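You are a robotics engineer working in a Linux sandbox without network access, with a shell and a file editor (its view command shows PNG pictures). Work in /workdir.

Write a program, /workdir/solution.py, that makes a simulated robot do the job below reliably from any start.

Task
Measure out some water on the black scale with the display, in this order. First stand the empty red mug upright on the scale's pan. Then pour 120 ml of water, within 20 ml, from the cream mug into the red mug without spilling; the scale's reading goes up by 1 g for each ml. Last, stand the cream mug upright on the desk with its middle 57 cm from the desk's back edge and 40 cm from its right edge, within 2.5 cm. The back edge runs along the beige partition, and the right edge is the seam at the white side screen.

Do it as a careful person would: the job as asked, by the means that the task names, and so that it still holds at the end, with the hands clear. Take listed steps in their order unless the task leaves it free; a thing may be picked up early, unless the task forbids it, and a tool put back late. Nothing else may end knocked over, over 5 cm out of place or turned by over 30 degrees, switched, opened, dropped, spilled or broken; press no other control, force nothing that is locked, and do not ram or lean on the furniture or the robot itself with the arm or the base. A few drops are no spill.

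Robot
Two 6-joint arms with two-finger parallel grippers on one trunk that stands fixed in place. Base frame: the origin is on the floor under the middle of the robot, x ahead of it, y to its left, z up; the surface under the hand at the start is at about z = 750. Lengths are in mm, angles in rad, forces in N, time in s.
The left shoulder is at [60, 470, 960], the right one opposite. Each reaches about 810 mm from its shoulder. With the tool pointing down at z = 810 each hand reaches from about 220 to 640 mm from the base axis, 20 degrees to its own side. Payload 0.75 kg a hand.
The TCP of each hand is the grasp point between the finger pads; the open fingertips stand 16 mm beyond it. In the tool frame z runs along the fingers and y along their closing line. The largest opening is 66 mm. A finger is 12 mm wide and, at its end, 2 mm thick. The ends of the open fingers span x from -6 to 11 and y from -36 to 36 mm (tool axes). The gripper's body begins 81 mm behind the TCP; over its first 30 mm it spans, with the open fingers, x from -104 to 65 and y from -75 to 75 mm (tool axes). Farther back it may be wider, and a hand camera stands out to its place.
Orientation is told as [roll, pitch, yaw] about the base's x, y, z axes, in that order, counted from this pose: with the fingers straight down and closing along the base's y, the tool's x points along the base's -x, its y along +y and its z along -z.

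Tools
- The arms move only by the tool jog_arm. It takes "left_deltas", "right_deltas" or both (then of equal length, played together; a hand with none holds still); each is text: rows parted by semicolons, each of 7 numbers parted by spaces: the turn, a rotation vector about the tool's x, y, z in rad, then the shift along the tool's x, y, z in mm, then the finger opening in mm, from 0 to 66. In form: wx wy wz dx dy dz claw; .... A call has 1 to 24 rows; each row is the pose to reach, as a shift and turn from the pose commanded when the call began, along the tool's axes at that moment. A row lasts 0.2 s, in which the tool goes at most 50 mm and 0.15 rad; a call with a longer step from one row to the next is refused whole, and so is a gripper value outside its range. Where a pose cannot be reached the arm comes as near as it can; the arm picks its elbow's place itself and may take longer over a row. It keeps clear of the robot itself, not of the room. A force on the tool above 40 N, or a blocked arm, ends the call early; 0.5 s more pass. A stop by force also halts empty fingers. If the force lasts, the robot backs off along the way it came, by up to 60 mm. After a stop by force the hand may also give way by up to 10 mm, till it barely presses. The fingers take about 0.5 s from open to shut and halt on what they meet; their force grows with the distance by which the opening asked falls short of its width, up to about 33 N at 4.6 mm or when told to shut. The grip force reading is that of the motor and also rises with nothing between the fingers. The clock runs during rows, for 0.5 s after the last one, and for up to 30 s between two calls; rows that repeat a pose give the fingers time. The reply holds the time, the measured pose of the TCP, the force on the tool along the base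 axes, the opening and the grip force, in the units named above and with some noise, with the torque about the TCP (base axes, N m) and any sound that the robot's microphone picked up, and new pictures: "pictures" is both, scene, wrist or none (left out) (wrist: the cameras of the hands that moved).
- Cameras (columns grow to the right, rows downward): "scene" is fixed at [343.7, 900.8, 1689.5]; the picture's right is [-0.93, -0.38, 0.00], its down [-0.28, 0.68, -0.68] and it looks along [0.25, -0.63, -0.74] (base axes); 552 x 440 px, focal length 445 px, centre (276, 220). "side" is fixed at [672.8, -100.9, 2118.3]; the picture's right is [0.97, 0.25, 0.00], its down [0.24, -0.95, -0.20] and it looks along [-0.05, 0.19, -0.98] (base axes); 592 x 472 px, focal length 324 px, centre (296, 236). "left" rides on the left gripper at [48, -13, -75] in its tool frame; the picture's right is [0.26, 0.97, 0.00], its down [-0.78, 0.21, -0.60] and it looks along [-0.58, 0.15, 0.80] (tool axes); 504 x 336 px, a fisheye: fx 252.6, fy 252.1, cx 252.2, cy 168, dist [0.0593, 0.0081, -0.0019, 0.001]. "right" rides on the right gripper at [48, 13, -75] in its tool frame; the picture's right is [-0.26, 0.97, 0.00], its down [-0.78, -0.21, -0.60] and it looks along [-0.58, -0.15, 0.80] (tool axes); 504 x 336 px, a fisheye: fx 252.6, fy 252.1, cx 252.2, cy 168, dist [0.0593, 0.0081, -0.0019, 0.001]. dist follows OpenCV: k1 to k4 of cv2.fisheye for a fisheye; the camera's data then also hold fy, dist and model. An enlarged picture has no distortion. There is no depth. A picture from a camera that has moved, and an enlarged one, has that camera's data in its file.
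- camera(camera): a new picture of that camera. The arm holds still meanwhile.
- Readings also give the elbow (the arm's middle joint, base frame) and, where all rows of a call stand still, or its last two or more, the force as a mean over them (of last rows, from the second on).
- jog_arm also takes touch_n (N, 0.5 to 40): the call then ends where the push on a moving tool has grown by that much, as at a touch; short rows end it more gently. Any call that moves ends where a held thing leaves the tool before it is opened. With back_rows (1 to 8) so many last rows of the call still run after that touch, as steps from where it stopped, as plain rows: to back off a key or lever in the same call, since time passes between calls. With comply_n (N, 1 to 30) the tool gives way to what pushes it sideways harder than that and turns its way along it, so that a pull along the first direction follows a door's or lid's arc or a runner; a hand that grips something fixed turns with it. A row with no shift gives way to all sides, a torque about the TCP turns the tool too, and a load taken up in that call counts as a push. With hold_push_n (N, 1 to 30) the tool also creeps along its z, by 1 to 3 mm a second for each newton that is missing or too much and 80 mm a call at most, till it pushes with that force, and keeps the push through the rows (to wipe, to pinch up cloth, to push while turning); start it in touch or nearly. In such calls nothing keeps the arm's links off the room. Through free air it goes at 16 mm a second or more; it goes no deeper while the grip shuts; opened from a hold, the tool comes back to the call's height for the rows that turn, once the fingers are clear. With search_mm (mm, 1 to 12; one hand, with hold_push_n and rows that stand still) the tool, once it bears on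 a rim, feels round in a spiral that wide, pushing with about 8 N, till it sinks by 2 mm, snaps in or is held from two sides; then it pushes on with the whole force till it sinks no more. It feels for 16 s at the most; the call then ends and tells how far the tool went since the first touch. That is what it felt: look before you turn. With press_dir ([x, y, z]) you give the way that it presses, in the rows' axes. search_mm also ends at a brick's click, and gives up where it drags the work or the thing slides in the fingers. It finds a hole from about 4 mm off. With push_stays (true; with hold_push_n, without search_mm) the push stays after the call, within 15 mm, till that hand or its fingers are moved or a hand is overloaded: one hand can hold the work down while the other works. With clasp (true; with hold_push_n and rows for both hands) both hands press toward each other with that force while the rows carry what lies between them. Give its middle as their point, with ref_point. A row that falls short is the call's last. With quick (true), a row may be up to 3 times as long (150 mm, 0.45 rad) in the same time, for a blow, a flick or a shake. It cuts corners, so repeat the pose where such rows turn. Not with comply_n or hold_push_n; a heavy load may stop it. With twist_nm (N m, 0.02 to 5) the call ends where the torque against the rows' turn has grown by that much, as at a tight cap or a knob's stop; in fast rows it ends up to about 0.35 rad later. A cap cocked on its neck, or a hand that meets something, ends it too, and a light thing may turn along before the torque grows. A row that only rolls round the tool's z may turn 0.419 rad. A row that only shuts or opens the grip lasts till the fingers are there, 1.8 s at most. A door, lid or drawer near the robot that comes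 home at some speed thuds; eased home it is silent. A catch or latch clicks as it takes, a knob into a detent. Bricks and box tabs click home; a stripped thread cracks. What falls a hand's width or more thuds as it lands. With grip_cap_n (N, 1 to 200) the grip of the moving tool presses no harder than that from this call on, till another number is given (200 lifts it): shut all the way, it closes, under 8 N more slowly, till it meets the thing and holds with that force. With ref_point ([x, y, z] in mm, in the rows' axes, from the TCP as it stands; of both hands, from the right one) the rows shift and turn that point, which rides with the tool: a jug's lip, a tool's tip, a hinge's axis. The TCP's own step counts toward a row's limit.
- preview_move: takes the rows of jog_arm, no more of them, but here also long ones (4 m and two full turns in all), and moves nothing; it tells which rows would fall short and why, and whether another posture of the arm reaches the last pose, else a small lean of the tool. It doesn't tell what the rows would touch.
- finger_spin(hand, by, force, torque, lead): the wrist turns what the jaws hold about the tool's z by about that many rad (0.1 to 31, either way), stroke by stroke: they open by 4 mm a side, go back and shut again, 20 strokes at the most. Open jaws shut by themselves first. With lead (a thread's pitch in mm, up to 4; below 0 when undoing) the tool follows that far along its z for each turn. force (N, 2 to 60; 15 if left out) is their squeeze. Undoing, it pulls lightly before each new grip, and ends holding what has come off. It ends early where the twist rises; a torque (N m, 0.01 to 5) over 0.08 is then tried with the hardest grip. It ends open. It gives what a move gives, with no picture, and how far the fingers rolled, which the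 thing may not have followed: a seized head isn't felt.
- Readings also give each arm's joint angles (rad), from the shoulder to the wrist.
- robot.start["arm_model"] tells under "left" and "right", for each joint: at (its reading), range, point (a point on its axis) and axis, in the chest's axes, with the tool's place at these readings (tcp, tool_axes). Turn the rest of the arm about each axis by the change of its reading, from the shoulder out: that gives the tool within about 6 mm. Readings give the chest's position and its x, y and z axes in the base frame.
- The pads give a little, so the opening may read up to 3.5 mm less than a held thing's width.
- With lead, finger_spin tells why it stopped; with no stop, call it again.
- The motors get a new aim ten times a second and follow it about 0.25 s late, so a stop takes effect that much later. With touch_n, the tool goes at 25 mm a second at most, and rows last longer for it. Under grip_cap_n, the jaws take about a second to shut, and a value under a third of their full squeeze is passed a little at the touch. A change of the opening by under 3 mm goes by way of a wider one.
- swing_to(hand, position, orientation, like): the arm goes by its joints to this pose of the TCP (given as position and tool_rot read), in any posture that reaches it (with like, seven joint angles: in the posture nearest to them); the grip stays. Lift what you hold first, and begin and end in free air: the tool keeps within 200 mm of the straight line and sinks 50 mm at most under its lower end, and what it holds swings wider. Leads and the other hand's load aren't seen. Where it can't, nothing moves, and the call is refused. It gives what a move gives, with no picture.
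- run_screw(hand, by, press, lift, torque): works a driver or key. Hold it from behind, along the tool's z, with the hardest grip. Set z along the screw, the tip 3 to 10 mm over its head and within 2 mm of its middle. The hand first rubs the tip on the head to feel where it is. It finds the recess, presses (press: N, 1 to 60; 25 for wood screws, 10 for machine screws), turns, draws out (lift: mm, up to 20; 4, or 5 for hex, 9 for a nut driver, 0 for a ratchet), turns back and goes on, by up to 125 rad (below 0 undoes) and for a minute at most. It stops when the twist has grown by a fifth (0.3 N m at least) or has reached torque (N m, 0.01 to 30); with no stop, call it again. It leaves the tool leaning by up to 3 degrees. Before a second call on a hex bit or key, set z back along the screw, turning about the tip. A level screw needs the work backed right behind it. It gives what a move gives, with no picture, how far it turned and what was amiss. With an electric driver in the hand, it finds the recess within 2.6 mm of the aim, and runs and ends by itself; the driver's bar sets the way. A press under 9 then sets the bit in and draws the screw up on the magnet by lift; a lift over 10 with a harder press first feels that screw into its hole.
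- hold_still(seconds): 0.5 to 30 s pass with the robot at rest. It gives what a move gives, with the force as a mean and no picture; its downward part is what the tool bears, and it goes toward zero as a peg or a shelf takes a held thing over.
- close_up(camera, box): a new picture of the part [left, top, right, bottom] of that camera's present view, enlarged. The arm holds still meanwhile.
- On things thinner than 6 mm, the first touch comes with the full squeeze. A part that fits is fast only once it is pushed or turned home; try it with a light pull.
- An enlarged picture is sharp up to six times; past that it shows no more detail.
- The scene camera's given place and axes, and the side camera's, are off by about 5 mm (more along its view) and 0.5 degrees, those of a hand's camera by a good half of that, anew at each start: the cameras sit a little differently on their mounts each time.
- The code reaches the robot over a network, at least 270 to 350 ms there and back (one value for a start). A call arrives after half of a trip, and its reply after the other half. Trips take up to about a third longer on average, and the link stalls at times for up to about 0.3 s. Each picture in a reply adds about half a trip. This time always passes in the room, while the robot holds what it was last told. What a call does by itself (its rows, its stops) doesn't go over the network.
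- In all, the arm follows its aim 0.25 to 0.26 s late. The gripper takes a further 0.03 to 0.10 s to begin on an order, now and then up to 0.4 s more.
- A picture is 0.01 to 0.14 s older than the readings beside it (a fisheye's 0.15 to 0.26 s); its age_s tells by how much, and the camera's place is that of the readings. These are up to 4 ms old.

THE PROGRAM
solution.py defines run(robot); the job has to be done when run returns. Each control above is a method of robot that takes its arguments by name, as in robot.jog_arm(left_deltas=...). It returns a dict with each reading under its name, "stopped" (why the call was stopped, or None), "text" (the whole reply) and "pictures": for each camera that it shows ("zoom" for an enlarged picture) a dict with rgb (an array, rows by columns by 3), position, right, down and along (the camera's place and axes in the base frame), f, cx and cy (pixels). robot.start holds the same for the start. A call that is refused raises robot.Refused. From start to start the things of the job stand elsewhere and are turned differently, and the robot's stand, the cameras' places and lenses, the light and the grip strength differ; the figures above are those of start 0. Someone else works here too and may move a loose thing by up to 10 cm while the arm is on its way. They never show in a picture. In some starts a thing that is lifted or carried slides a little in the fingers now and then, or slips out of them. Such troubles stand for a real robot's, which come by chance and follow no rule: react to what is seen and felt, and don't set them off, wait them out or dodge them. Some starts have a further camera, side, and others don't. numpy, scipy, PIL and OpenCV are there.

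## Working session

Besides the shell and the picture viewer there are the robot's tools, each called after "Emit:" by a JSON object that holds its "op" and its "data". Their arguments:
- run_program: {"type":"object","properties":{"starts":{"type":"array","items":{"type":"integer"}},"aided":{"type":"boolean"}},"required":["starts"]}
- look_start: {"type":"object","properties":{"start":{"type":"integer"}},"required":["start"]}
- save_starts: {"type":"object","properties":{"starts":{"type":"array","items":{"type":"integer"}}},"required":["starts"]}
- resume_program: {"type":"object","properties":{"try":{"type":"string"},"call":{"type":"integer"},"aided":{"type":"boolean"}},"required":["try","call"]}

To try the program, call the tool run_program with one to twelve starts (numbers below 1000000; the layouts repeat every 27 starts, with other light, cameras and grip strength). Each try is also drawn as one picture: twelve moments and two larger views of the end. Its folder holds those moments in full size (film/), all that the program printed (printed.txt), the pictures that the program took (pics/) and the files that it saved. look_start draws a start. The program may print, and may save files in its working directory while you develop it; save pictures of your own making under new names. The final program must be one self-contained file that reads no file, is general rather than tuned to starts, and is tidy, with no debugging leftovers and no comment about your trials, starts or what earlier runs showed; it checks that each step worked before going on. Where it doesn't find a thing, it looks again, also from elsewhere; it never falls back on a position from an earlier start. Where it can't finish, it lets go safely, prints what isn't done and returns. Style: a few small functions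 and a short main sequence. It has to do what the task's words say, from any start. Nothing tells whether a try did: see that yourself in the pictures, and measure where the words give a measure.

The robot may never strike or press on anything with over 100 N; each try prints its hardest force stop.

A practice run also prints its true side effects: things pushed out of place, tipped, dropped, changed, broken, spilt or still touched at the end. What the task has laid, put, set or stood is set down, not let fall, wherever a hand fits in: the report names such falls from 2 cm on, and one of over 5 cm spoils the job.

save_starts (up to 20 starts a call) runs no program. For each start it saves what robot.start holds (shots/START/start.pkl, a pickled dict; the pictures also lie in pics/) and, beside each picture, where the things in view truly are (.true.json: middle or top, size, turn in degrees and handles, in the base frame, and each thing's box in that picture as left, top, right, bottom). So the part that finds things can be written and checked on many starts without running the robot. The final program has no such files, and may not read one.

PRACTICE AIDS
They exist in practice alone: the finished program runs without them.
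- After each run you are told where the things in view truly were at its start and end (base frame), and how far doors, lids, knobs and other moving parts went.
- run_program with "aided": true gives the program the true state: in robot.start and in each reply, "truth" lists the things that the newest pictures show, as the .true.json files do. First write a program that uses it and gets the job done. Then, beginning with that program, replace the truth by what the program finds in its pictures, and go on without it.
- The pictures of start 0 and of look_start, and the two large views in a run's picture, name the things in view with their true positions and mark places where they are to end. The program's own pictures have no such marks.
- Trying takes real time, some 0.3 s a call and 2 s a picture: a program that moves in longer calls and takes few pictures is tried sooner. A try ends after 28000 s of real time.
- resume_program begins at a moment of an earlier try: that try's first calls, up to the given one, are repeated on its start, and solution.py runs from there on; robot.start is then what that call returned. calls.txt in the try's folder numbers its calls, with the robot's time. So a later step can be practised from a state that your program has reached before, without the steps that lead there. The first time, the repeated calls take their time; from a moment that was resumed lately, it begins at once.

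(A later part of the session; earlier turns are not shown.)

Emit:
{"op": "run_program", "data": {"starts": [0,3,4,7,9,14,16,20], "aided": true}}

```text
start 0: the program ran to its end; ended at 84 s after 40 calls; force stops 0; side effects: none; picture: runs/015_start0/film.png
truly, at the start (base frame, mm): mug middle [470.0, 107.0, 797.0], turned -16.0 degrees; post scale pan top [672.0, 134.0, 768.0], turned -135.0 degrees; mug middle [545.0, -117.0, 797.0], turned -135.0 degrees; spare desk top [827.0, 35.0, 750.0], turned -135.0 degrees; usb stick middle [368.0, -42.0, 754.0], turned -95.0 degrees; eraser middle [426.0, -129.0, 756.0], turned -135.0 degrees
truly, at the end (base frame, mm): mug middle [470.0, 107.0, 797.0], turned -16.0 degrees; post scale pan top [672.0, 134.0, 768.0], turned -135.0 degrees; mug middle [545.0, -117.0, 797.0], turned -135.0 degrees; spare desk top [827.0, 35.0, 750.0], turned -135.0 degrees; front right aerial middle [229.0, -719.0, 820.0], turned to -16.2 degrees (shut 0.0, open -75.0); router power plug middle [368.0, -618.0, 777.0], turned -144.0 degrees; sticky note middle [358.0, -689.0, 814.0], turned -133.0 degrees; network plug middle [286.0, -669.0, 779.0], turned -144.0 degrees; front left aerial middle [450.0, -585.0, 799.0], turned to 63.7 degrees (shut 0.0, open 75.0); pairing button middle [286.0, -742.0, 814.0], slid to -0.0 (shut 0.0, open 2.0); left aerial middle [452.0, -684.0, 835.0], turned to -11.8 degrees (shut 0.0, open -75.0); rear left aerial middle [485.0, -706.0, 824.0], turned to -0.4 degrees (shut 0.0, open 75.0); wireless router middle [374.0, -747.0, 782.0], turned -144.0 degrees; right aerial middle [262.0, -811.0, 824.0], turned to -5.1 degrees (shut 0.0, open -75.0)
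truly, parts that move: front right aerial turns from 0 (shut) to -75 (open) degrees: -16.2 at the start, -16.2 to -16.2 on the way, -16.2 at the end; front left aerial turns from 0 (shut) to 75 (open) degrees: 63.7 at the start, 63.7 to 63.7 on the way, 63.7 at the end; left aerial turns from 0 (shut) to -75 (open) degrees: -11.8 at the start, -11.8 to -11.8 on the way, -11.8 at the end; rear left aerial turns from 0 (shut) to 75 (open) degrees: -0.4 at the start, -0.4 to -0.4 on the way, -0.4 at the end; right aerial turns from 0 (shut) to -75 (open) degrees: -5.1 at the start, -5.1 to -5.1 on the way, -5.1 at the end; post scale tare button slides from 0 (shut) to 2 (open) mm: -0 at the start, -0 to -0 on the way, -0 at the end; pairing button slides from 0 (shut) to 2 (open) mm: -0 at the start, -0 to -0 on the way, -0 at the end
[('scale', array([662.2, 148.2, 768. ])), ('red', array([455.8, 107.4, 750. ])), ('cream', array([ 561.1, -108.9,  750. ]))]
right [ 479.1 -161.1 1080. ] err [ 0.6 -1.1  1.3] [-0.2 -0.3  0.1] bias [ 3.1  0.6 -2.6 -2.1  3.3  1.8]
   {'scale': ['right', 'scene', 'side'], 'red': ['side', 'right', 'scene'], 'cream': ['scene', 'side', 'right']} [-0.9  0.1  0.2  3.2 -1.4  0.8]
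right [ 302.3  -61.2 1040. ] err [ 0.3  0.9 -3. ] [-0.   0.4 -0.1] bias [ 1.9  3.8 -2.9  1.1  1.6  1.7]
   {'scale': ['right', 'scene', 'side'], 'red': ['side', 'right', 'scene'], 'cream': ['scene', 'right', 'side']} [-1.3 -0.  -0.4  2.9 -0.1  0.8]
right [ 206.  -122.3 1100. ] err [ 1.4 -1.1  0.6] [ 0.  -0.1 -0.1] bias [ 0.1  2.5 -2.1  0.   1.4  0.7]
   {'scale': ['scene', 'side'], 'red': ['side', 'scene'], 'cream': ['right', 'scene', 'side']} [-0.9 -0.3  0.2  2.6 -0.4  1.5]
left [ 392.5  100.7 1080. ] err [-0.2  3.   2.3] [ 0.1 -0.   0. ] bias [ 0.8 -3.9  2.8 -0.8  0.4  0.5]
   {'scale': ['left', 'scene', 'side'], 'red': ['side', 'left', 'scene'], 'cream': ['left', 'scene', 'side']} [ 0.3 -0.2  0.1 -1.   0.1 -0.8]
left [ 432.8  298.5 1040. ] err [ 0.6  0.9 -2.5] [ 0.3  0.3 -0.2] bias [-0.2 -0.5  1.9 -2.1  2.4 -1.4]
   {'scale': ['left', 'scene', 'side'], 'red': ['scene', 'side', 'left'], 'cream': ['side', 'scene', 'left']} [-0.4 -0.  -0.2 -0.3 -0.4 -1.7]
left [ 517.9   76.8 1120. ] err [-1.   0.6  3.7] [-0.2 -0.   0.1] bias [-0.1 -2.8  0.1 -2.   4.8  0.4]
   {'scale': ['scene', 'side'], 'red': ['side', 'scene'], 'cream': ['side', 'scene']} [-0.4 -0.  -0.2 -0.3 -0.4 -1.7]

start 3: the program ran to its end; ended at 75 s after 40 calls; force stops 0; side effects: none; picture: runs/015_start3/film.png
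truly, at the start (base frame, mm): mug middle [224.0, 181.0, 797.0], turned -139.0 degrees; post scale pan top [429.0, 370.0, 768.0], turned -90.0 degrees; mug middle [334.0, 101.0, 797.0], turned -90.0 degrees; spare desk top [510.0, 410.0, 750.0], turned -90.0 degrees; post scale tare button middle [325.0, 315.0, 769.0], slid to -0.0 (shut 0.0, open 2.0); post scale middle [411.0, 370.0, 759.0], turned -90.0 degrees; front right aerial middle [620.0, -547.0, 820.0], turned to -16.2 degrees (shut 0.0, open -75.0); network plug middle [626.0, -471.0, 779.0], turned -99.0 degrees; sticky note middle [690.0, -434.0, 814.0], turned -88.0 degrees; router power plug middle [648.0, -377.0, 777.0], turned -99.0 degrees; lid middle [500.0, 810.0, 960.0], turned -90.0 degrees; right aerial middle [708.0, -588.0, 824.0], turned to -5.1 degrees (shut 0.0, open -75.0); front left aerial middle [682.0, -296.0, 799.0], turned to 63.7 degrees (shut 0.0, open 75.0)
truly, at the end (base frame, mm): mug middle [224.0, 181.0, 797.0], turned -139.0 degrees; post scale pan top [429.0, 370.0, 768.0], turned -90.0 degrees; mug middle [334.0, 101.0, 797.0], turned -90.0 degrees; spare desk top [510.0, 410.0, 750.0], turned -90.0 degrees; post scale tare button middle [325.0, 315.0, 769.0], slid to -0.0 (shut 0.0, open 2.0); post scale middle [411.0, 370.0, 759.0], turned -90.0 degrees; microfibre cloth middle [301.0, 729.0, 753.0], its own corners [[123.0, 883.0, 743.0], [148.0, 561.0, 754.0], [470.0, 581.0, 753.0], [444.0, 903.0, 755.0]], 100% lying open; lid middle [500.0, 810.0, 960.0], turned -90.0 degrees
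truly, parts that move: post scale tare button slides from 0 (shut) to 2 (open) mm: -0 at the start, -0 to -0 on the way, -0 at the end; front right aerial turns from 0 (shut) to -75 (open) degrees: -16.2 at the start, -16.2 to -16.2 on the way, -16.2 at the end; right aerial turns from 0 (shut) to -75 (open) degrees: -5.1 at the start, -5.1 to -5.1 on the way, -5.1 at the end; front left aerial turns from 0 (shut) to 75 (open) degrees: 63.7 at the start, 63.7 to 63.7 on the way, 63.7 at the end
[('scale', array([417.3, 362. , 768. ])), ('red', array([243.6, 189. , 750. ])), ('cream', array([339.6, 115.3, 750. ]))]
right [ 339.4  -27.8 1080. ] err [ 0.9 -0.6 -0.2] [ 0.  -0.3  0.2] bias [ 0.1 -1.6  2.1 -0.9 -1.5 -2.9]
   {'scale': ['scene', 'right', 'side'], 'red': ['scene', 'right', 'side'], 'cream': ['right', 'side']} [ 0.4  0.2  0.1 -1.7 -0.3  0.7]
right [ 230.6  -38.3 1040. ] err [-0.7  0.8 -0.8] [-0.1  0.1  0. ] bias [ 1.  -0.1  1.  -0.6 -0.6 -2.1]
   {'scale': ['scene', 'right', 'side'], 'red': ['scene', 'right', 'side'], 'cream': ['right', 'side', 'scene']} [-0.3  0.1  0.2 -1.2  0.1 -0.1]
right [ 257.4 -205.3 1100. ] err [ 0.9  0.6 -0.1] [-0.3  0.1 -0.1] bias [ 1.   3.  -2.1 -1.5  1.6 -1. ]
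   {'scale': ['scene', 'side'], 'red': ['side'], 'cream': ['scene', 'side', 'right']} [ 0.3  0.1  0.3 -1.7  0.2  0.8]
left [ 239.1  255.1 1080. ] err [-1.1  1.3 -0.6] [ 0.2 -0.  -0.1] bias [ 2.2  0.5  1.1 -1.3  1.4  0.1]
   {'scale': ['left', 'scene', 'side'], 'red': ['scene', 'left', 'side'], 'cream': ['left', 'side', 'scene']} [ 0.2  0.3  0.3 -1.   1.   2. ]
left [ 215.6  476.1 1040. ] err [0.3 0.9 0.2] [ 0.3 -0.2  0.2] bias [ 1.2 -0.5  0.5 -2.2 -0.4  0.2]
   {'scale': ['left', 'scene', 'side'], 'red': ['scene', 'left', 'side'], 'cream': ['left', 'side', 'scene']} [-0.3 -0.3  0.3 -0.5  1.7  1.3]
left [ 539.   220.8 1120. ] err [ 0.   0.4 -0.1] [-0.1  0.2  0.2] bias [ 0.6  0.7 -2.  -1.   2.8  1. ]
   {'scale': ['side', 'scene'], 'red': ['scene', 'side'], 'cream': ['side', 'scene']} [-0.3 -0.3  0.3 -0.5  1.7  1.3]

start 4: the program ran to its end; ended at 79 s after 41 calls; force stops 0; side effects: none; picture: runs/015_start4/film.png
truly, at the start (base frame, mm): mug middle [327.0, 119.0, 797.0], turned -136.0 degrees; post scale pan top [537.0, 320.0, 768.0], turned -90.0 degrees; mug middle [480.0, 1.0, 797.0], turned -90.0 degrees; spare desk top [610.0, 360.0, 750.0], turned -90.0 degrees; usb stick middle [340.0, -20.0, 754.0], turned -50.0 degrees; post scale tare button middle [433.0, 265.0, 769.0], slid to -0.0 (shut 0.0, open 2.0); post scale middle [519.0, 320.0, 759.0], turned -90.0 degrees; eraser middle [549.0, -40.0, 756.0], turned -90.0 degrees
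truly, at the end (base frame, mm): mug middle [327.0, 119.0, 797.0], turned -136.0 degrees; post scale pan top [537.0, 320.0, 768.0], turned -90.0 degrees; mug middle [480.0, 1.0, 797.0], turned -90.0 degrees; spare desk top [610.0, 360.0, 750.0], turned -90.0 degrees; microfibre cloth middle [401.0, 679.0, 753.0], its own corners [[223.0, 833.0, 743.0], [248.0, 511.0, 754.0], [570.0, 531.0, 753.0], [544.0, 853.0, 755.0]], 100% lying open; post scale tare button middle [433.0, 265.0, 769.0], slid to -0.0 (shut 0.0, open 2.0)
truly, parts that move: post scale tare button slides from 0 (shut) to 2 (open) mm: -0 at the start, -0 to -0 on the way, -0 at the end
[('scale', array([510.1, 324.1, 768. ])), ('red', array([343.6, 126.7, 750. ])), ('cream', array([483.3,  14.9, 750. ]))]
right [ 411.5  -67.1 1080. ] err [-0.6  0.6  1.4] [ 0.  -0.2  0.2] bias [ 0.1  1.3 -2.6 -0.9  1.8 -1.9]
   {'scale': ['right', 'side', 'scene'], 'red': ['right', 'scene', 'side'], 'cream': ['scene', 'right', 'side']} [ 1.  -0.1  0.5 -1.1 -1.9  3. ]
right [ 217.5   -7.  1040. ] err [-1.2 -0.  -3.5] [-0.3  0.2 -0. ] bias [ 1.1  3.5 -1.  -0.2  1.8 -0.3]
   {'scale': ['right', 'side', 'scene'], 'red': ['right', 'scene', 'side'], 'cream': ['scene', 'right', 'side']} [ 0.8  0.4 -0.2 -0.9 -1.8  2.9]
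right [ 353.8 -244.2 1100. ] err [-0.8 -0.6  0.8] [ 0.1 -0.1  0.1] bias [ 1.   1.   0.8  0.2  1.1 -0.8]
   {'scale': ['side', 'scene'], 'red': ['scene', 'side'], 'cream': ['scene', 'right', 'side']} [ 0.6  0.2 -0.1 -0.8 -1.7  2.6]
left [ 349.7  183.3 1080. ] err [ 0.6  1.8 -0.9] [0.5 0.1 0.1] bias [-1.   0.9 -1.5 -2.8  3.4 -1.6]
   {'scale': ['left', 'side', 'scene'], 'red': ['side', 'left', 'scene'], 'cream': ['left', 'scene', 'side']} [-2.2  0.  -0.1  6.9 -1.1  1.6]
left [ 314.8  402.8 1040. ] err [ 0.   0.5 -0.5] [ 0.1 -0.2  0. ] bias [-1.5  0.  -0.2 -3.2  1.7 -3. ]
   {'scale': ['left', 'side', 'scene'], 'red': ['left', 'side', 'scene'], 'cream': ['scene', 'side', 'left']} [-2.9  0.2 -1.1  8.  -0.4  0.7]
left [ 524.6  178.2 1120. ] err [-1.3 -2.7 -0.7] [-0.4  0.2 -0.1] bias [ 0.5  0.9 -1.  -0.6  1.8 -0.8]
   {'scale': ['side', 'scene'], 'red': ['scene'], 'cream': ['scene', 'side']} [-2.9  0.2 -1.1  8.  -0.4  0.7]

start 7: the program ran to its end; ended at 76 s after 40 calls; force stops 0; side effects: none; picture: runs/015_start7/film.png
truly, at the start (base frame, mm): mug middle [344.0, 138.0, 797.0], turned -143.0 degrees; post scale pan top [367.0, 320.0, 768.0], turned -90.0 degrees; mug middle [482.0, 38.0, 797.0], turned -90.0 degrees; spare desk top [510.0, 360.0, 750.0], turned -90.0 degrees; usb stick middle [240.0, -20.0, 754.0], turned -50.0 degrees; eraser middle [379.0, -40.0, 756.0], turned -90.0 degrees; post scale middle [349.0, 320.0, 759.0], turned -90.0 degrees; post scale tare button middle [263.0, 265.0, 769.0], slid to -0.0 (shut 0.0, open 2.0); lid middle [500.0, 760.0, 960.0], turned -90.0 degrees; water bottle middle [500.0, 760.0, 856.0], turned -90.0 degrees
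truly, at the end (base frame, mm): mug middle [344.0, 138.0, 797.0], turned -143.0 degrees; post scale pan top [367.0, 320.0, 768.0], turned -90.0 degrees; mug middle [482.0, 38.0, 797.0], turned -90.0 degrees; spare desk top [510.0, 360.0, 750.0], turned -90.0 degrees; post scale middle [349.0, 320.0, 759.0], turned -90.0 degrees; post scale tare button middle [263.0, 265.0, 769.0], slid to -0.0 (shut 0.0, open 2.0); microfibre cloth middle [301.0, 679.0, 753.0], its own corners [[124.0, 833.0, 743.0], [148.0, 511.0, 754.0], [470.0, 531.0, 753.0], [444.0, 853.0, 755.0]], 100% lying open; lid middle [500.0, 760.0, 960.0], turned -90.0 degrees
truly, parts that move: post scale tare button slides from 0 (shut) to 2 (open) mm: -0 at the start, -0 to -0 on the way, -0 at the end
[('scale', array([348. , 316.1, 768. ])), ('red', array([356.5, 147.5, 750. ])), ('cream', array([480.3,  54.3, 750. ]))]
right [ 376.8  -51.6 1080. ] err [-1.4  1.1 -0.8] [-0.3 -0.1 -0. ] bias [ 2.8  0.6 -0.9 -2.9  1.2  0.4]
   {'scale': ['right', 'scene', 'side'], 'red': ['scene', 'right', 'side'], 'cream': ['right', 'side', 'scene']} [ 0.8  0.2  0.3 -1.7  0.2 -3.9]
right [ 218.8  -45.  1040. ] err [-0.2 -1.8 -1.3] [-0.2  0.4 -0.3] bias [ 1.9 -0.4  0.9 -0.6  3.4  1. ]
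   {'scale': ['right', 'scene', 'side'], 'red': ['scene', 'side', 'right'], 'cream': ['side', 'scene', 'right']} [ 0.3 -0.   0.3 -1.4  1.  -4.5]
right [ 197.5 -290.9 1100. ] err [1.2 0.8 1.6] [0.4 0.1 0.1] bias [-1.5  0.8 -2.6  2.1  3.3 -3.1]
   {'scale': ['scene', 'side'], 'red': ['scene', 'side'], 'cream': ['side', 'scene']} [ 0.3  0.   0.3 -1.4  1.  -4.5]
left [ 300.2  204.7 1080. ] err [-1.3  0.5 -2.4] [ 0.3 -0.   0.1] bias [ 0.5 -3.1  6.  -2.  -2.5 -0.6]
   {'scale': ['left', 'scene', 'side'], 'red': ['scene', 'left', 'side'], 'cream': ['left', 'side', 'scene']} [ 0.5  0.3  0.4  1.7 -1.7 -0.7]
left [ 274.5  425.4 1040. ] err [0.6 0.3 1.6] [ 0.  -0.1 -0.1] bias [-0.  -2.7  3.1 -1.9 -0.8 -0.9]
   {'scale': ['left', 'scene', 'side'], 'red': ['scene', 'side', 'left'], 'cream': ['side', 'left', 'scene']} [ 0.1  0.3  0.   1.9 -1.8 -1.3]
left [ 497.3  176.4 1120. ] err [ 0.1 -1.5 -1. ] [-0.1  0.3 -0.2] bias [ 0.1 -0.5  0.8  0.9 -0.1 -2.5]
   {'scale': ['scene', 'side'], 'red': ['side', 'scene'], 'cream': ['side', 'scene']} [ 0.1  0.3  0.1  1.9 -1.8 -1.3]

start 9: the program ran to its end; ended at 68 s after 34 calls; force stops 0; side effects: none; picture: runs/015_start9/film.png
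truly, at the start (base frame, mm): mug middle [377.0, -2.0, 797.0], turned 163.0 degrees; post scale pan top [600.0, 64.0, 768.0], turned -135.0 degrees; mug middle [431.0, -127.0, 797.0], turned -135.0 degrees; spare desk top [757.0, -35.0, 750.0], turned -135.0 degrees; eraser middle [354.0, -199.0, 756.0], turned -135.0 degrees; usb stick middle [297.0, -113.0, 754.0], turned -95.0 degrees; post scale tare button middle [488.0, 99.0, 769.0], slid to -0.0 (shut 0.0, open 2.0); post scale middle [588.0, 77.0, 759.0], turned -135.0 degrees
truly, at the end (base frame, mm): mug middle [377.0, -2.0, 797.0], turned 163.0 degrees; post scale pan top [600.0, 64.0, 768.0], turned -135.0 degrees; mug middle [431.0, -127.0, 797.0], turned -135.0 degrees; spare desk top [757.0, -35.0, 750.0], turned -135.0 degrees; front left aerial middle [379.0, -656.0, 799.0], turned to 63.7 degrees (shut 0.0, open 75.0); router power plug middle [298.0, -689.0, 777.0], turned -144.0 degrees; sticky note middle [287.0, -760.0, 814.0], turned -133.0 degrees; left aerial middle [382.0, -755.0, 835.0], turned to -11.8 degrees (shut 0.0, open -75.0); network plug middle [216.0, -740.0, 779.0], turned -144.0 degrees; wi-fi button middle [238.0, -796.0, 814.0], slid to -0.0 (shut 0.0, open 2.0); front right aerial middle [158.0, -789.0, 820.0], turned to -16.2 degrees (shut 0.0, open -75.0); rear left aerial middle [414.0, -777.0, 824.0], turned to -0.4 degrees (shut 0.0, open 75.0); pairing button middle [216.0, -813.0, 814.0], slid to -0.0 (shut 0.0, open 2.0)
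truly, parts that move: post scale tare button slides from 0 (shut) to 2 (open) mm: -0 at the start, -0 to -0 on the way, -0 at the end; front left aerial turns from 0 (shut) to 75 (open) degrees: 63.7 at the start, 63.7 to 63.7 on the way, 63.7 at the end; router power button slides from 0 (shut) to 2 (open) mm: -0 at the start, -0 to -0 on the way, -0 at the end; left aerial turns from 0 (shut) to -75 (open) degrees: -11.8 at the start, -11.8 to -11.8 on the way, -11.8 at the end; wi-fi button slides from 0 (shut) to 2 (open) mm: -0 at the start, -0 to -0 on the way, -0 at the end; front right aerial turns from 0 (shut) to -75 (open) degrees: -16.2 at the start, -16.2 to -16.2 on the way, -16.2 at the end; rear left aerial turns from 0 (shut) to 75 (open) degrees: -0.4 at the start, -0.4 to -0.4 on the way, -0.4 at the end; pairing button slides from 0 (shut) to 2 (open) mm: -0 at the start, -0 to -0 on the way, -0 at the end
[('scale', array([592. ,  78.5, 768. ])), ('red', array([399.7, -12.7, 750. ])), ('cream', array([ 449.6, -119.4,  750. ]))]
right [ 429.1 -158.8 1080. ] err [ 0.5 -1.1 -0.7] [-0.1  0.1  0.1] bias [ 0.2  1.8  0.1  0.2 -0.2 -0.1]
   {'scale': ['right', 'scene', 'side'], 'red': ['right', 'scene', 'side'], 'cream': ['scene', 'right', 'side']} [-0.9  0.  -0.3  4.  -0.2 -1.8]
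right [ 225.  -132.5 1040. ] err [-0.2  0.6  0.4] [ 0.1  0.3 -0. ] bias [-0.6  2.1 -1.7  3.3 -0.1 -1.7]
   {'scale': ['right', 'scene', 'side'], 'red': ['right', 'scene', 'side'], 'cream': ['right', 'scene', 'side']} [-1.8 -0.6  0.2  4.8  0.7 -2.4]
no vantage
left [ 323.6   59.7 1080. ] err [-1.3  0.4 -0.9] [ 0.1  0.1 -0. ] bias [ 1.   0.5 -0.1 -1.4  2.4  0.8]
   {'scale': ['left', 'scene', 'side'], 'red': ['scene', 'left', 'side'], 'cream': ['left', 'side', 'scene']} [-1.2  0.1 -0.1  2.9 -0.9 -0.7]
left [ 394.7  248.7 1040. ] err [ 1.3  0.1 -1.6] [0.2 0.  0.2] bias [ 1.2  2.8 -0.5 -3.1  0.4  2.2]
   {'scale': ['scene', 'left', 'side'], 'red': ['scene', 'left', 'side'], 'cream': ['scene', 'side', 'left']} [-1.7  0.2 -0.8  3.9 -0.5 -1.5]
left [ 422.6   16.9 1120. ] err [-0.7 -1.   1.8] [-0.1  0.  -0.1] bias [ 1.9  3.5 -4.5 -1.7  3.   1.2]
   {'scale': ['scene', 'side'], 'red': ['scene', 'side'], 'cream': ['scene', 'side']} [-1.7  0.2 -0.8  3.9 -0.5 -1.5]

start 14: the program ran to its end; ended at 68 s after 35 calls; force stops 0; side effects: none; picture: runs/015_start14/film.png
truly, at the start (base frame, mm): mug middle [250.0, 180.0, 797.0], turned 126.0 degrees; post scale pan top [322.0, 370.0, 768.0], turned -90.0 degrees; mug middle [472.0, 94.0, 797.0], turned -90.0 degrees; spare desk top [510.0, 410.0, 750.0], turned -90.0 degrees; front right aerial middle [620.0, -547.0, 820.0], turned to -16.2 degrees (shut 0.0, open -75.0); network plug middle [626.0, -471.0, 779.0], turned -99.0 degrees; post scale middle [304.0, 370.0, 759.0], turned -90.0 degrees; sticky note middle [690.0, -434.0, 814.0], turned -88.0 degrees; router power plug middle [648.0, -377.0, 777.0], turned -99.0 degrees; post scale tare button middle [218.0, 315.0, 769.0], slid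 to -0.0 (shut 0.0, open 2.0); right aerial middle [708.0, -588.0, 824.0], turned to -5.1 degrees (shut 0.0, open -75.0); lid middle [500.0, 810.0, 960.0], turned -90.0 degrees; front left aerial middle [682.0, -296.0, 799.0], turned to 63.7 degrees (shut 0.0, open 75.0); left aerial middle [753.0, -364.0, 835.0], turned to -11.8 degrees (shut 0.0, open -75.0); microfibre cloth middle [301.0, 729.0, 753.0], its own corners [[123.0, 883.0, 743.0], [148.0, 561.0, 754.0], [470.0, 581.0, 753.0], [444.0, 903.0, 755.0]], 100% lying open; wireless router middle [742.0, -464.0, 782.0], turned -99.0 degrees
truly, at the end (base frame, mm): mug middle [250.0, 180.0, 797.0], turned 126.0 degrees; post scale pan top [322.0, 370.0, 768.0], turned -90.0 degrees; mug middle [472.0, 94.0, 797.0], turned -90.0 degrees; spare desk top [510.0, 410.0, 750.0], turned -90.0 degrees; post scale middle [304.0, 370.0, 759.0], turned -90.0 degrees; post scale tare button middle [218.0, 315.0, 769.0], slid to -0.0 (shut 0.0, open 2.0); microfibre cloth middle [301.0, 729.0, 753.0], its own corners [[123.0, 883.0, 743.0], [148.0, 561.0, 754.0], [470.0, 581.0, 753.0], [444.0, 903.0, 755.0]], 100% lying open; lid middle [500.0, 810.0, 960.0], turned -90.0 degrees
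truly, parts that move: front right aerial turns from 0 (shut) to -75 (open) degrees: -16.2 at the start, -16.2 to -16.2 on the way, -16.2 at the end; post scale tare button slides from 0 (shut) to 2 (open) mm: -0 at the start, -0 to -0 on the way, -0 at the end; right aerial turns from 0 (shut) to -75 (open) degrees: -5.1 at the start, -5.1 to -5.1 on the way, -5.1 at the end; front left aerial turns from 0 (shut) to 75 (open) degrees: 63.7 at the start, 63.7 to 63.7 on the way, 63.7 at the end; left aerial turns from 0 (shut) to -75 (open) degrees: -11.8 at the start, -11.8 to -11.8 on the way, -11.8 at the end
[('scale', array([308. , 355.6, 768. ])), ('red', array([264.1, 157.1, 750. ])), ('cream', array([476. , 102.5, 750. ]))]
right [ 348.3  -19.9 1080. ] err [-0.2 -0.4 -0.6] [-0.3 -0.2  0.2] bias [ 2.4  0.2 -0.7 -3.1  1.   0.7]
   {'scale': ['right', 'scene', 'side'], 'red': ['scene', 'side', 'right'], 'cream': ['side', 'scene', 'right']} [-1.6 -0.3  0.2  3.9  0.8  2. ]
right [ 239.1  -52.3 1040. ] err [ 1.1 -0.3 -0.9] [-0.2 -0.1 -0.1] bias [ 1.8  1.4 -1.2 -5.   1.7  1. ]
   {'scale': ['right', 'scene', 'side'], 'red': ['scene', 'side', 'right'], 'cream': ['side', 'scene', 'right']} [-0.9 -0.2 -0.2  3.1  0.4  2.7]
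no vantage
left [ 255.1  238.5 1080. ] err [-0.7 -0.1 -0.8] [ 0.3  0.1 -0.2] bias [-0.2  3.6 -0.6  0.3  1.3 -2.4]
   {'scale': ['side', 'left', 'scene'], 'red': ['side', 'scene', 'left'], 'cream': ['side', 'scene', 'left']} [ 0.1  0.2  0.9 -0.3  0.4 -3.8]
left [ 232.8  459.6 1040. ] err [-1.   0.7 -0.4] [0.6 0.  0.1] bias [ 0.2  0.6 -0.  -3.6  0.1 -1.5]
   {'scale': ['scene', 'side'], 'red': ['side', 'scene', 'left'], 'cream': ['side', 'scene', 'left']} [-1.1  0.2  0.6  0.8  0.4 -5.4]
left [ 455.9  226.9 1120. ] err [-0.2 -1.7  0.1] [-0.2  0.1 -0.1] bias [ 1.1  2.  -2.2 -1.9  0.9 -1.5]
   {'scale': ['scene'], 'red': ['side', 'scene'], 'cream': ['side', 'scene']} [-1.1  0.2  0.6  0.8  0.4 -5.4]

start 16: the program ran to its end; ended at 69 s after 34 calls; force stops 0; side effects: none; picture: runs/015_start16/film.png
truly, at the start (base frame, mm): mug middle [401.0, 30.0, 797.0], turned -62.0 degrees; post scale pan top [611.0, 54.0, 768.0], turned -135.0 degrees; mug middle [489.0, -209.0, 797.0], turned -135.0 degrees; spare desk top [757.0, -35.0, 750.0], turned -135.0 degrees; usb stick middle [297.0, -113.0, 754.0], turned -95.0 degrees; eraser middle [365.0, -209.0, 756.0], turned -135.0 degrees; post scale tare button middle [499.0, 88.0, 769.0], slid to -0.0 (shut 0.0, open 2.0); post scale middle [598.0, 66.0, 759.0], turned -135.0 degrees
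truly, at the end (base frame, mm): mug middle [401.0, 30.0, 797.0], turned -62.0 degrees; post scale pan top [611.0, 54.0, 768.0], turned -135.0 degrees; mug middle [489.0, -209.0, 797.0], turned -135.0 degrees; spare desk top [757.0, -35.0, 750.0], turned -135.0 degrees; front left aerial middle [379.0, -656.0, 799.0], turned to 63.7 degrees (shut 0.0, open 75.0); router power plug middle [298.0, -689.0, 777.0], turned -144.0 degrees; sticky note middle [287.0, -760.0, 814.0], turned -133.0 degrees; left aerial middle [382.0, -755.0, 835.0], turned to -11.8 degrees (shut 0.0, open -75.0); network plug middle [216.0, -740.0, 779.0], turned -144.0 degrees; front right aerial middle [158.0, -789.0, 820.0], turned to -16.2 degrees (shut 0.0, open -75.0); wi-fi button middle [238.0, -796.0, 814.0], slid to -0.0 (shut 0.0, open 2.0); pairing button middle [216.0, -813.0, 814.0], slid to -0.0 (shut 0.0, open 2.0); rear left aerial middle [414.0, -777.0, 824.0], turned to -0.4 degrees (shut 0.0, open 75.0)
truly, parts that move: post scale tare button slides from 0 (shut) to 2 (open) mm: -0 at the start, -0 to -0 on the way, -0 at the end; front left aerial turns from 0 (shut) to 75 (open) degrees: 63.7 at the start, 63.7 to 63.7 on the way, 63.7 at the end; router power button slides from 0 (shut) to 2 (open) mm: -0 at the start, -0 to -0 on the way, -0 at the end; left aerial turns from 0 (shut) to -75 (open) degrees: -11.8 at the start, -11.8 to -11.8 on the way, -11.8 at the end; front right aerial turns from 0 (shut) to -75 (open) degrees: -16.2 at the start, -16.2 to -16.2 on the way, -16.2 at the end; rear left aerial turns from 0 (shut) to 75 (open) degrees: -0.4 at the start, -0.4 to -0.4 on the way, -0.4 at the end; wi-fi button slides from 0 (shut) to 2 (open) mm: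 -0 at the start, -0 to -0 on the way, -0 at the end; pairing button slides from 0 (shut) to 2 (open) mm: -0 at the start, -0 to -0 on the way, -0 at the end
[('scale', array([601.2,  66.1, 768. ])), ('red', array([395.9,  41.8, 750. ])), ('cream', array([ 506.7, -200.9,  750. ]))]
right [ 444.5 -169.9 1080. ] err [ 0.4 -0.5 -0.7] [0.1 0.3 0.2] bias [ 0.7  1.  -2.1  0.4  2.8 -0.7]
   {'scale': ['right', 'scene', 'side'], 'red': ['right', 'side', 'scene'], 'cream': ['right', 'scene', 'side']} [-0.9 -0.2 -0.1  3.  -2.3 -0.9]
right [ 241.6 -135.6 1040. ] err [-0.2  0.3 -0.6] [0.1 0.3 0.1] bias [-0.4  1.2 -1.9  3.5  1.2 -3.1]
   {'scale': ['right', 'scene', 'side'], 'red': ['right', 'side', 'scene'], 'cream': ['right', 'side', 'scene']} [-0.7 -0.1 -0.2  2.8 -2.8 -0.7]
no vantage
left [ 343.6   44.9 1080. ] err [-1.6 -0.2 -1.1] [ 0.1  0.3 -0.1] bias [-0.2 -0.7  1.1  1.9  0.2 -2.2]
   {'scale': ['scene', 'left', 'side'], 'red': ['left', 'side', 'scene'], 'cream': ['scene', 'side']} [-1.4  0.2  0.7  1.9 -0.6  1.5]
left [ 412.7  234.6 1040. ] err [ 0.7  0.7 -0.3] [ 0.4 -0.1 -0.2] bias [-0.2  0.4 -0.9 -1.8  1.8 -2.6]
   {'scale': ['scene', 'left', 'side'], 'red': ['side', 'left'], 'cream': ['scene', 'left', 'side']} [-1.7  0.3 -0.   2.5  0.   0.9]
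left [ 449.7   16.4 1120. ] err [-1.  -1.3 -1. ] [-0.   0.5  0.2] bias [ 0.8  2.7 -4.1 -0.5  5.4  0.6]
   {'scale': ['scene', 'side'], 'red': ['side', 'scene'], 'cream': ['scene', 'side']} [-1.7  0.3 -0.   2.5  0.   0.9]

start 20: the program ran to its end; ended at 74 s after 40 calls; force stops 0; side effects: none; picture: runs/015_start20/film.png
truly, at the start (base frame, mm): mug middle [326.0, 110.0, 797.0], turned 66.0 degrees; post scale pan top [442.0, 320.0, 768.0], turned -90.0 degrees; mug middle [439.0, 63.0, 797.0], turned -90.0 degrees; spare desk top [510.0, 360.0, 750.0], turned -90.0 degrees; usb stick middle [240.0, -20.0, 754.0], turned -50.0 degrees; eraser middle [454.0, -40.0, 756.0], turned -90.0 degrees; post scale tare button middle [338.0, 265.0, 769.0], slid to -0.0 (shut 0.0, open 2.0); post scale middle [424.0, 320.0, 759.0], turned -90.0 degrees
truly, at the end (base frame, mm): mug middle [326.0, 110.0, 797.0], turned 66.0 degrees; post scale pan top [442.0, 320.0, 768.0], turned -90.0 degrees; mug middle [439.0, 63.0, 797.0], turned -90.0 degrees; spare desk top [510.0, 360.0, 750.0], turned -90.0 degrees; post scale tare button middle [338.0, 265.0, 769.0], slid to -0.0 (shut 0.0, open 2.0); lid middle [500.0, 760.0, 960.0], turned -90.0 degrees; microfibre cloth middle [301.0, 679.0, 753.0], its own corners [[123.0, 833.0, 743.0], [148.0, 511.0, 754.0], [470.0, 531.0, 753.0], [444.0, 853.0, 755.0]], 100% lying open; post scale middle [424.0, 320.0, 759.0], turned -90.0 degrees
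truly, parts that move: post scale tare button slides from 0 (shut) to 2 (open) mm: -0 at the start, -0 to -0 on the way, -0 at the end
[('scale', array([418., 323., 768.])), ('red', array([313.1,  99.1, 750. ])), ('cream', array([433.7,  85.7, 750. ]))]
right [ 371.6  -55.1 1080. ] err [ 0.6 -0.8  0.5] [ 0.  -0.1  0.2] bias [ 0.  -0.4  0.6  0.2 -0.6 -2.2]
   {'scale': ['scene', 'right', 'side'], 'red': ['side', 'scene', 'right'], 'cream': ['side', 'right', 'scene']} [ 0.2 -0.1  0.4 -0.2  1.3  1. ]
right [ 213.4  -49.4 1040. ] err [ 0.7 -0.5 -1.8] [-0.4  0.3 -0.3] bias [-1.5  1.7 -0.4  2.8  2.1 -3. ]
   {'scale': ['right', 'scene', 'side'], 'red': ['right', 'side', 'scene'], 'cream': ['right', 'side', 'scene']} [-0.5 -0.3  0.7  0.6  1.9  0.3]
right [ 266.  -246.5 1100. ] err [-1.   0.6 -0.7] [ 0.2  0.1 -0.1] bias [-0.8  0.9  1.5  4.5  0.5 -1.3]
   {'scale': ['scene', 'side'], 'red': ['scene', 'side', 'right'], 'cream': ['right', 'side', 'scene']} [-0.1 -0.4  1.   0.3  1.7  0.9]
left [ 294.1  202.8 1080. ] err [ 0.2 -0.2 -0.4] [ 0.2 -0.   0.2] bias [-0.3  2.3 -1.5 -1.4  1.6 -0.2]
   {'scale': ['left', 'scene', 'side'], 'red': ['left', 'side', 'scene'], 'cream': ['side', 'left', 'scene']} [-1.4  0.   0.4  3.8 -1.   0.1]
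left [ 271.8  423.9 1040. ] err [-0.7  0.3 -0.9] [ 0.3 -0.1 -0.2] bias [-0.3  1.   0.1 -3.1  0.8 -3.1]
   {'scale': ['left', 'scene', 'side'], 'red': ['left', 'scene', 'side'], 'cream': ['side', 'left', 'scene']} [-2.2 -0.   0.1  4.5 -0.8 -0.9]
left [ 494.8  174.2 1120. ] err [-1.  -0.8  1.7] [-0.3  0.2 -0.2] bias [-0.5  0.2 -2.4  1.5  2.5 -5.7]
   {'scale': ['side', 'scene'], 'red': ['scene', 'side'], 'cream': ['side', 'scene']} [-2.2 -0.   0.1  4.5 -0.8 -0.9]
```

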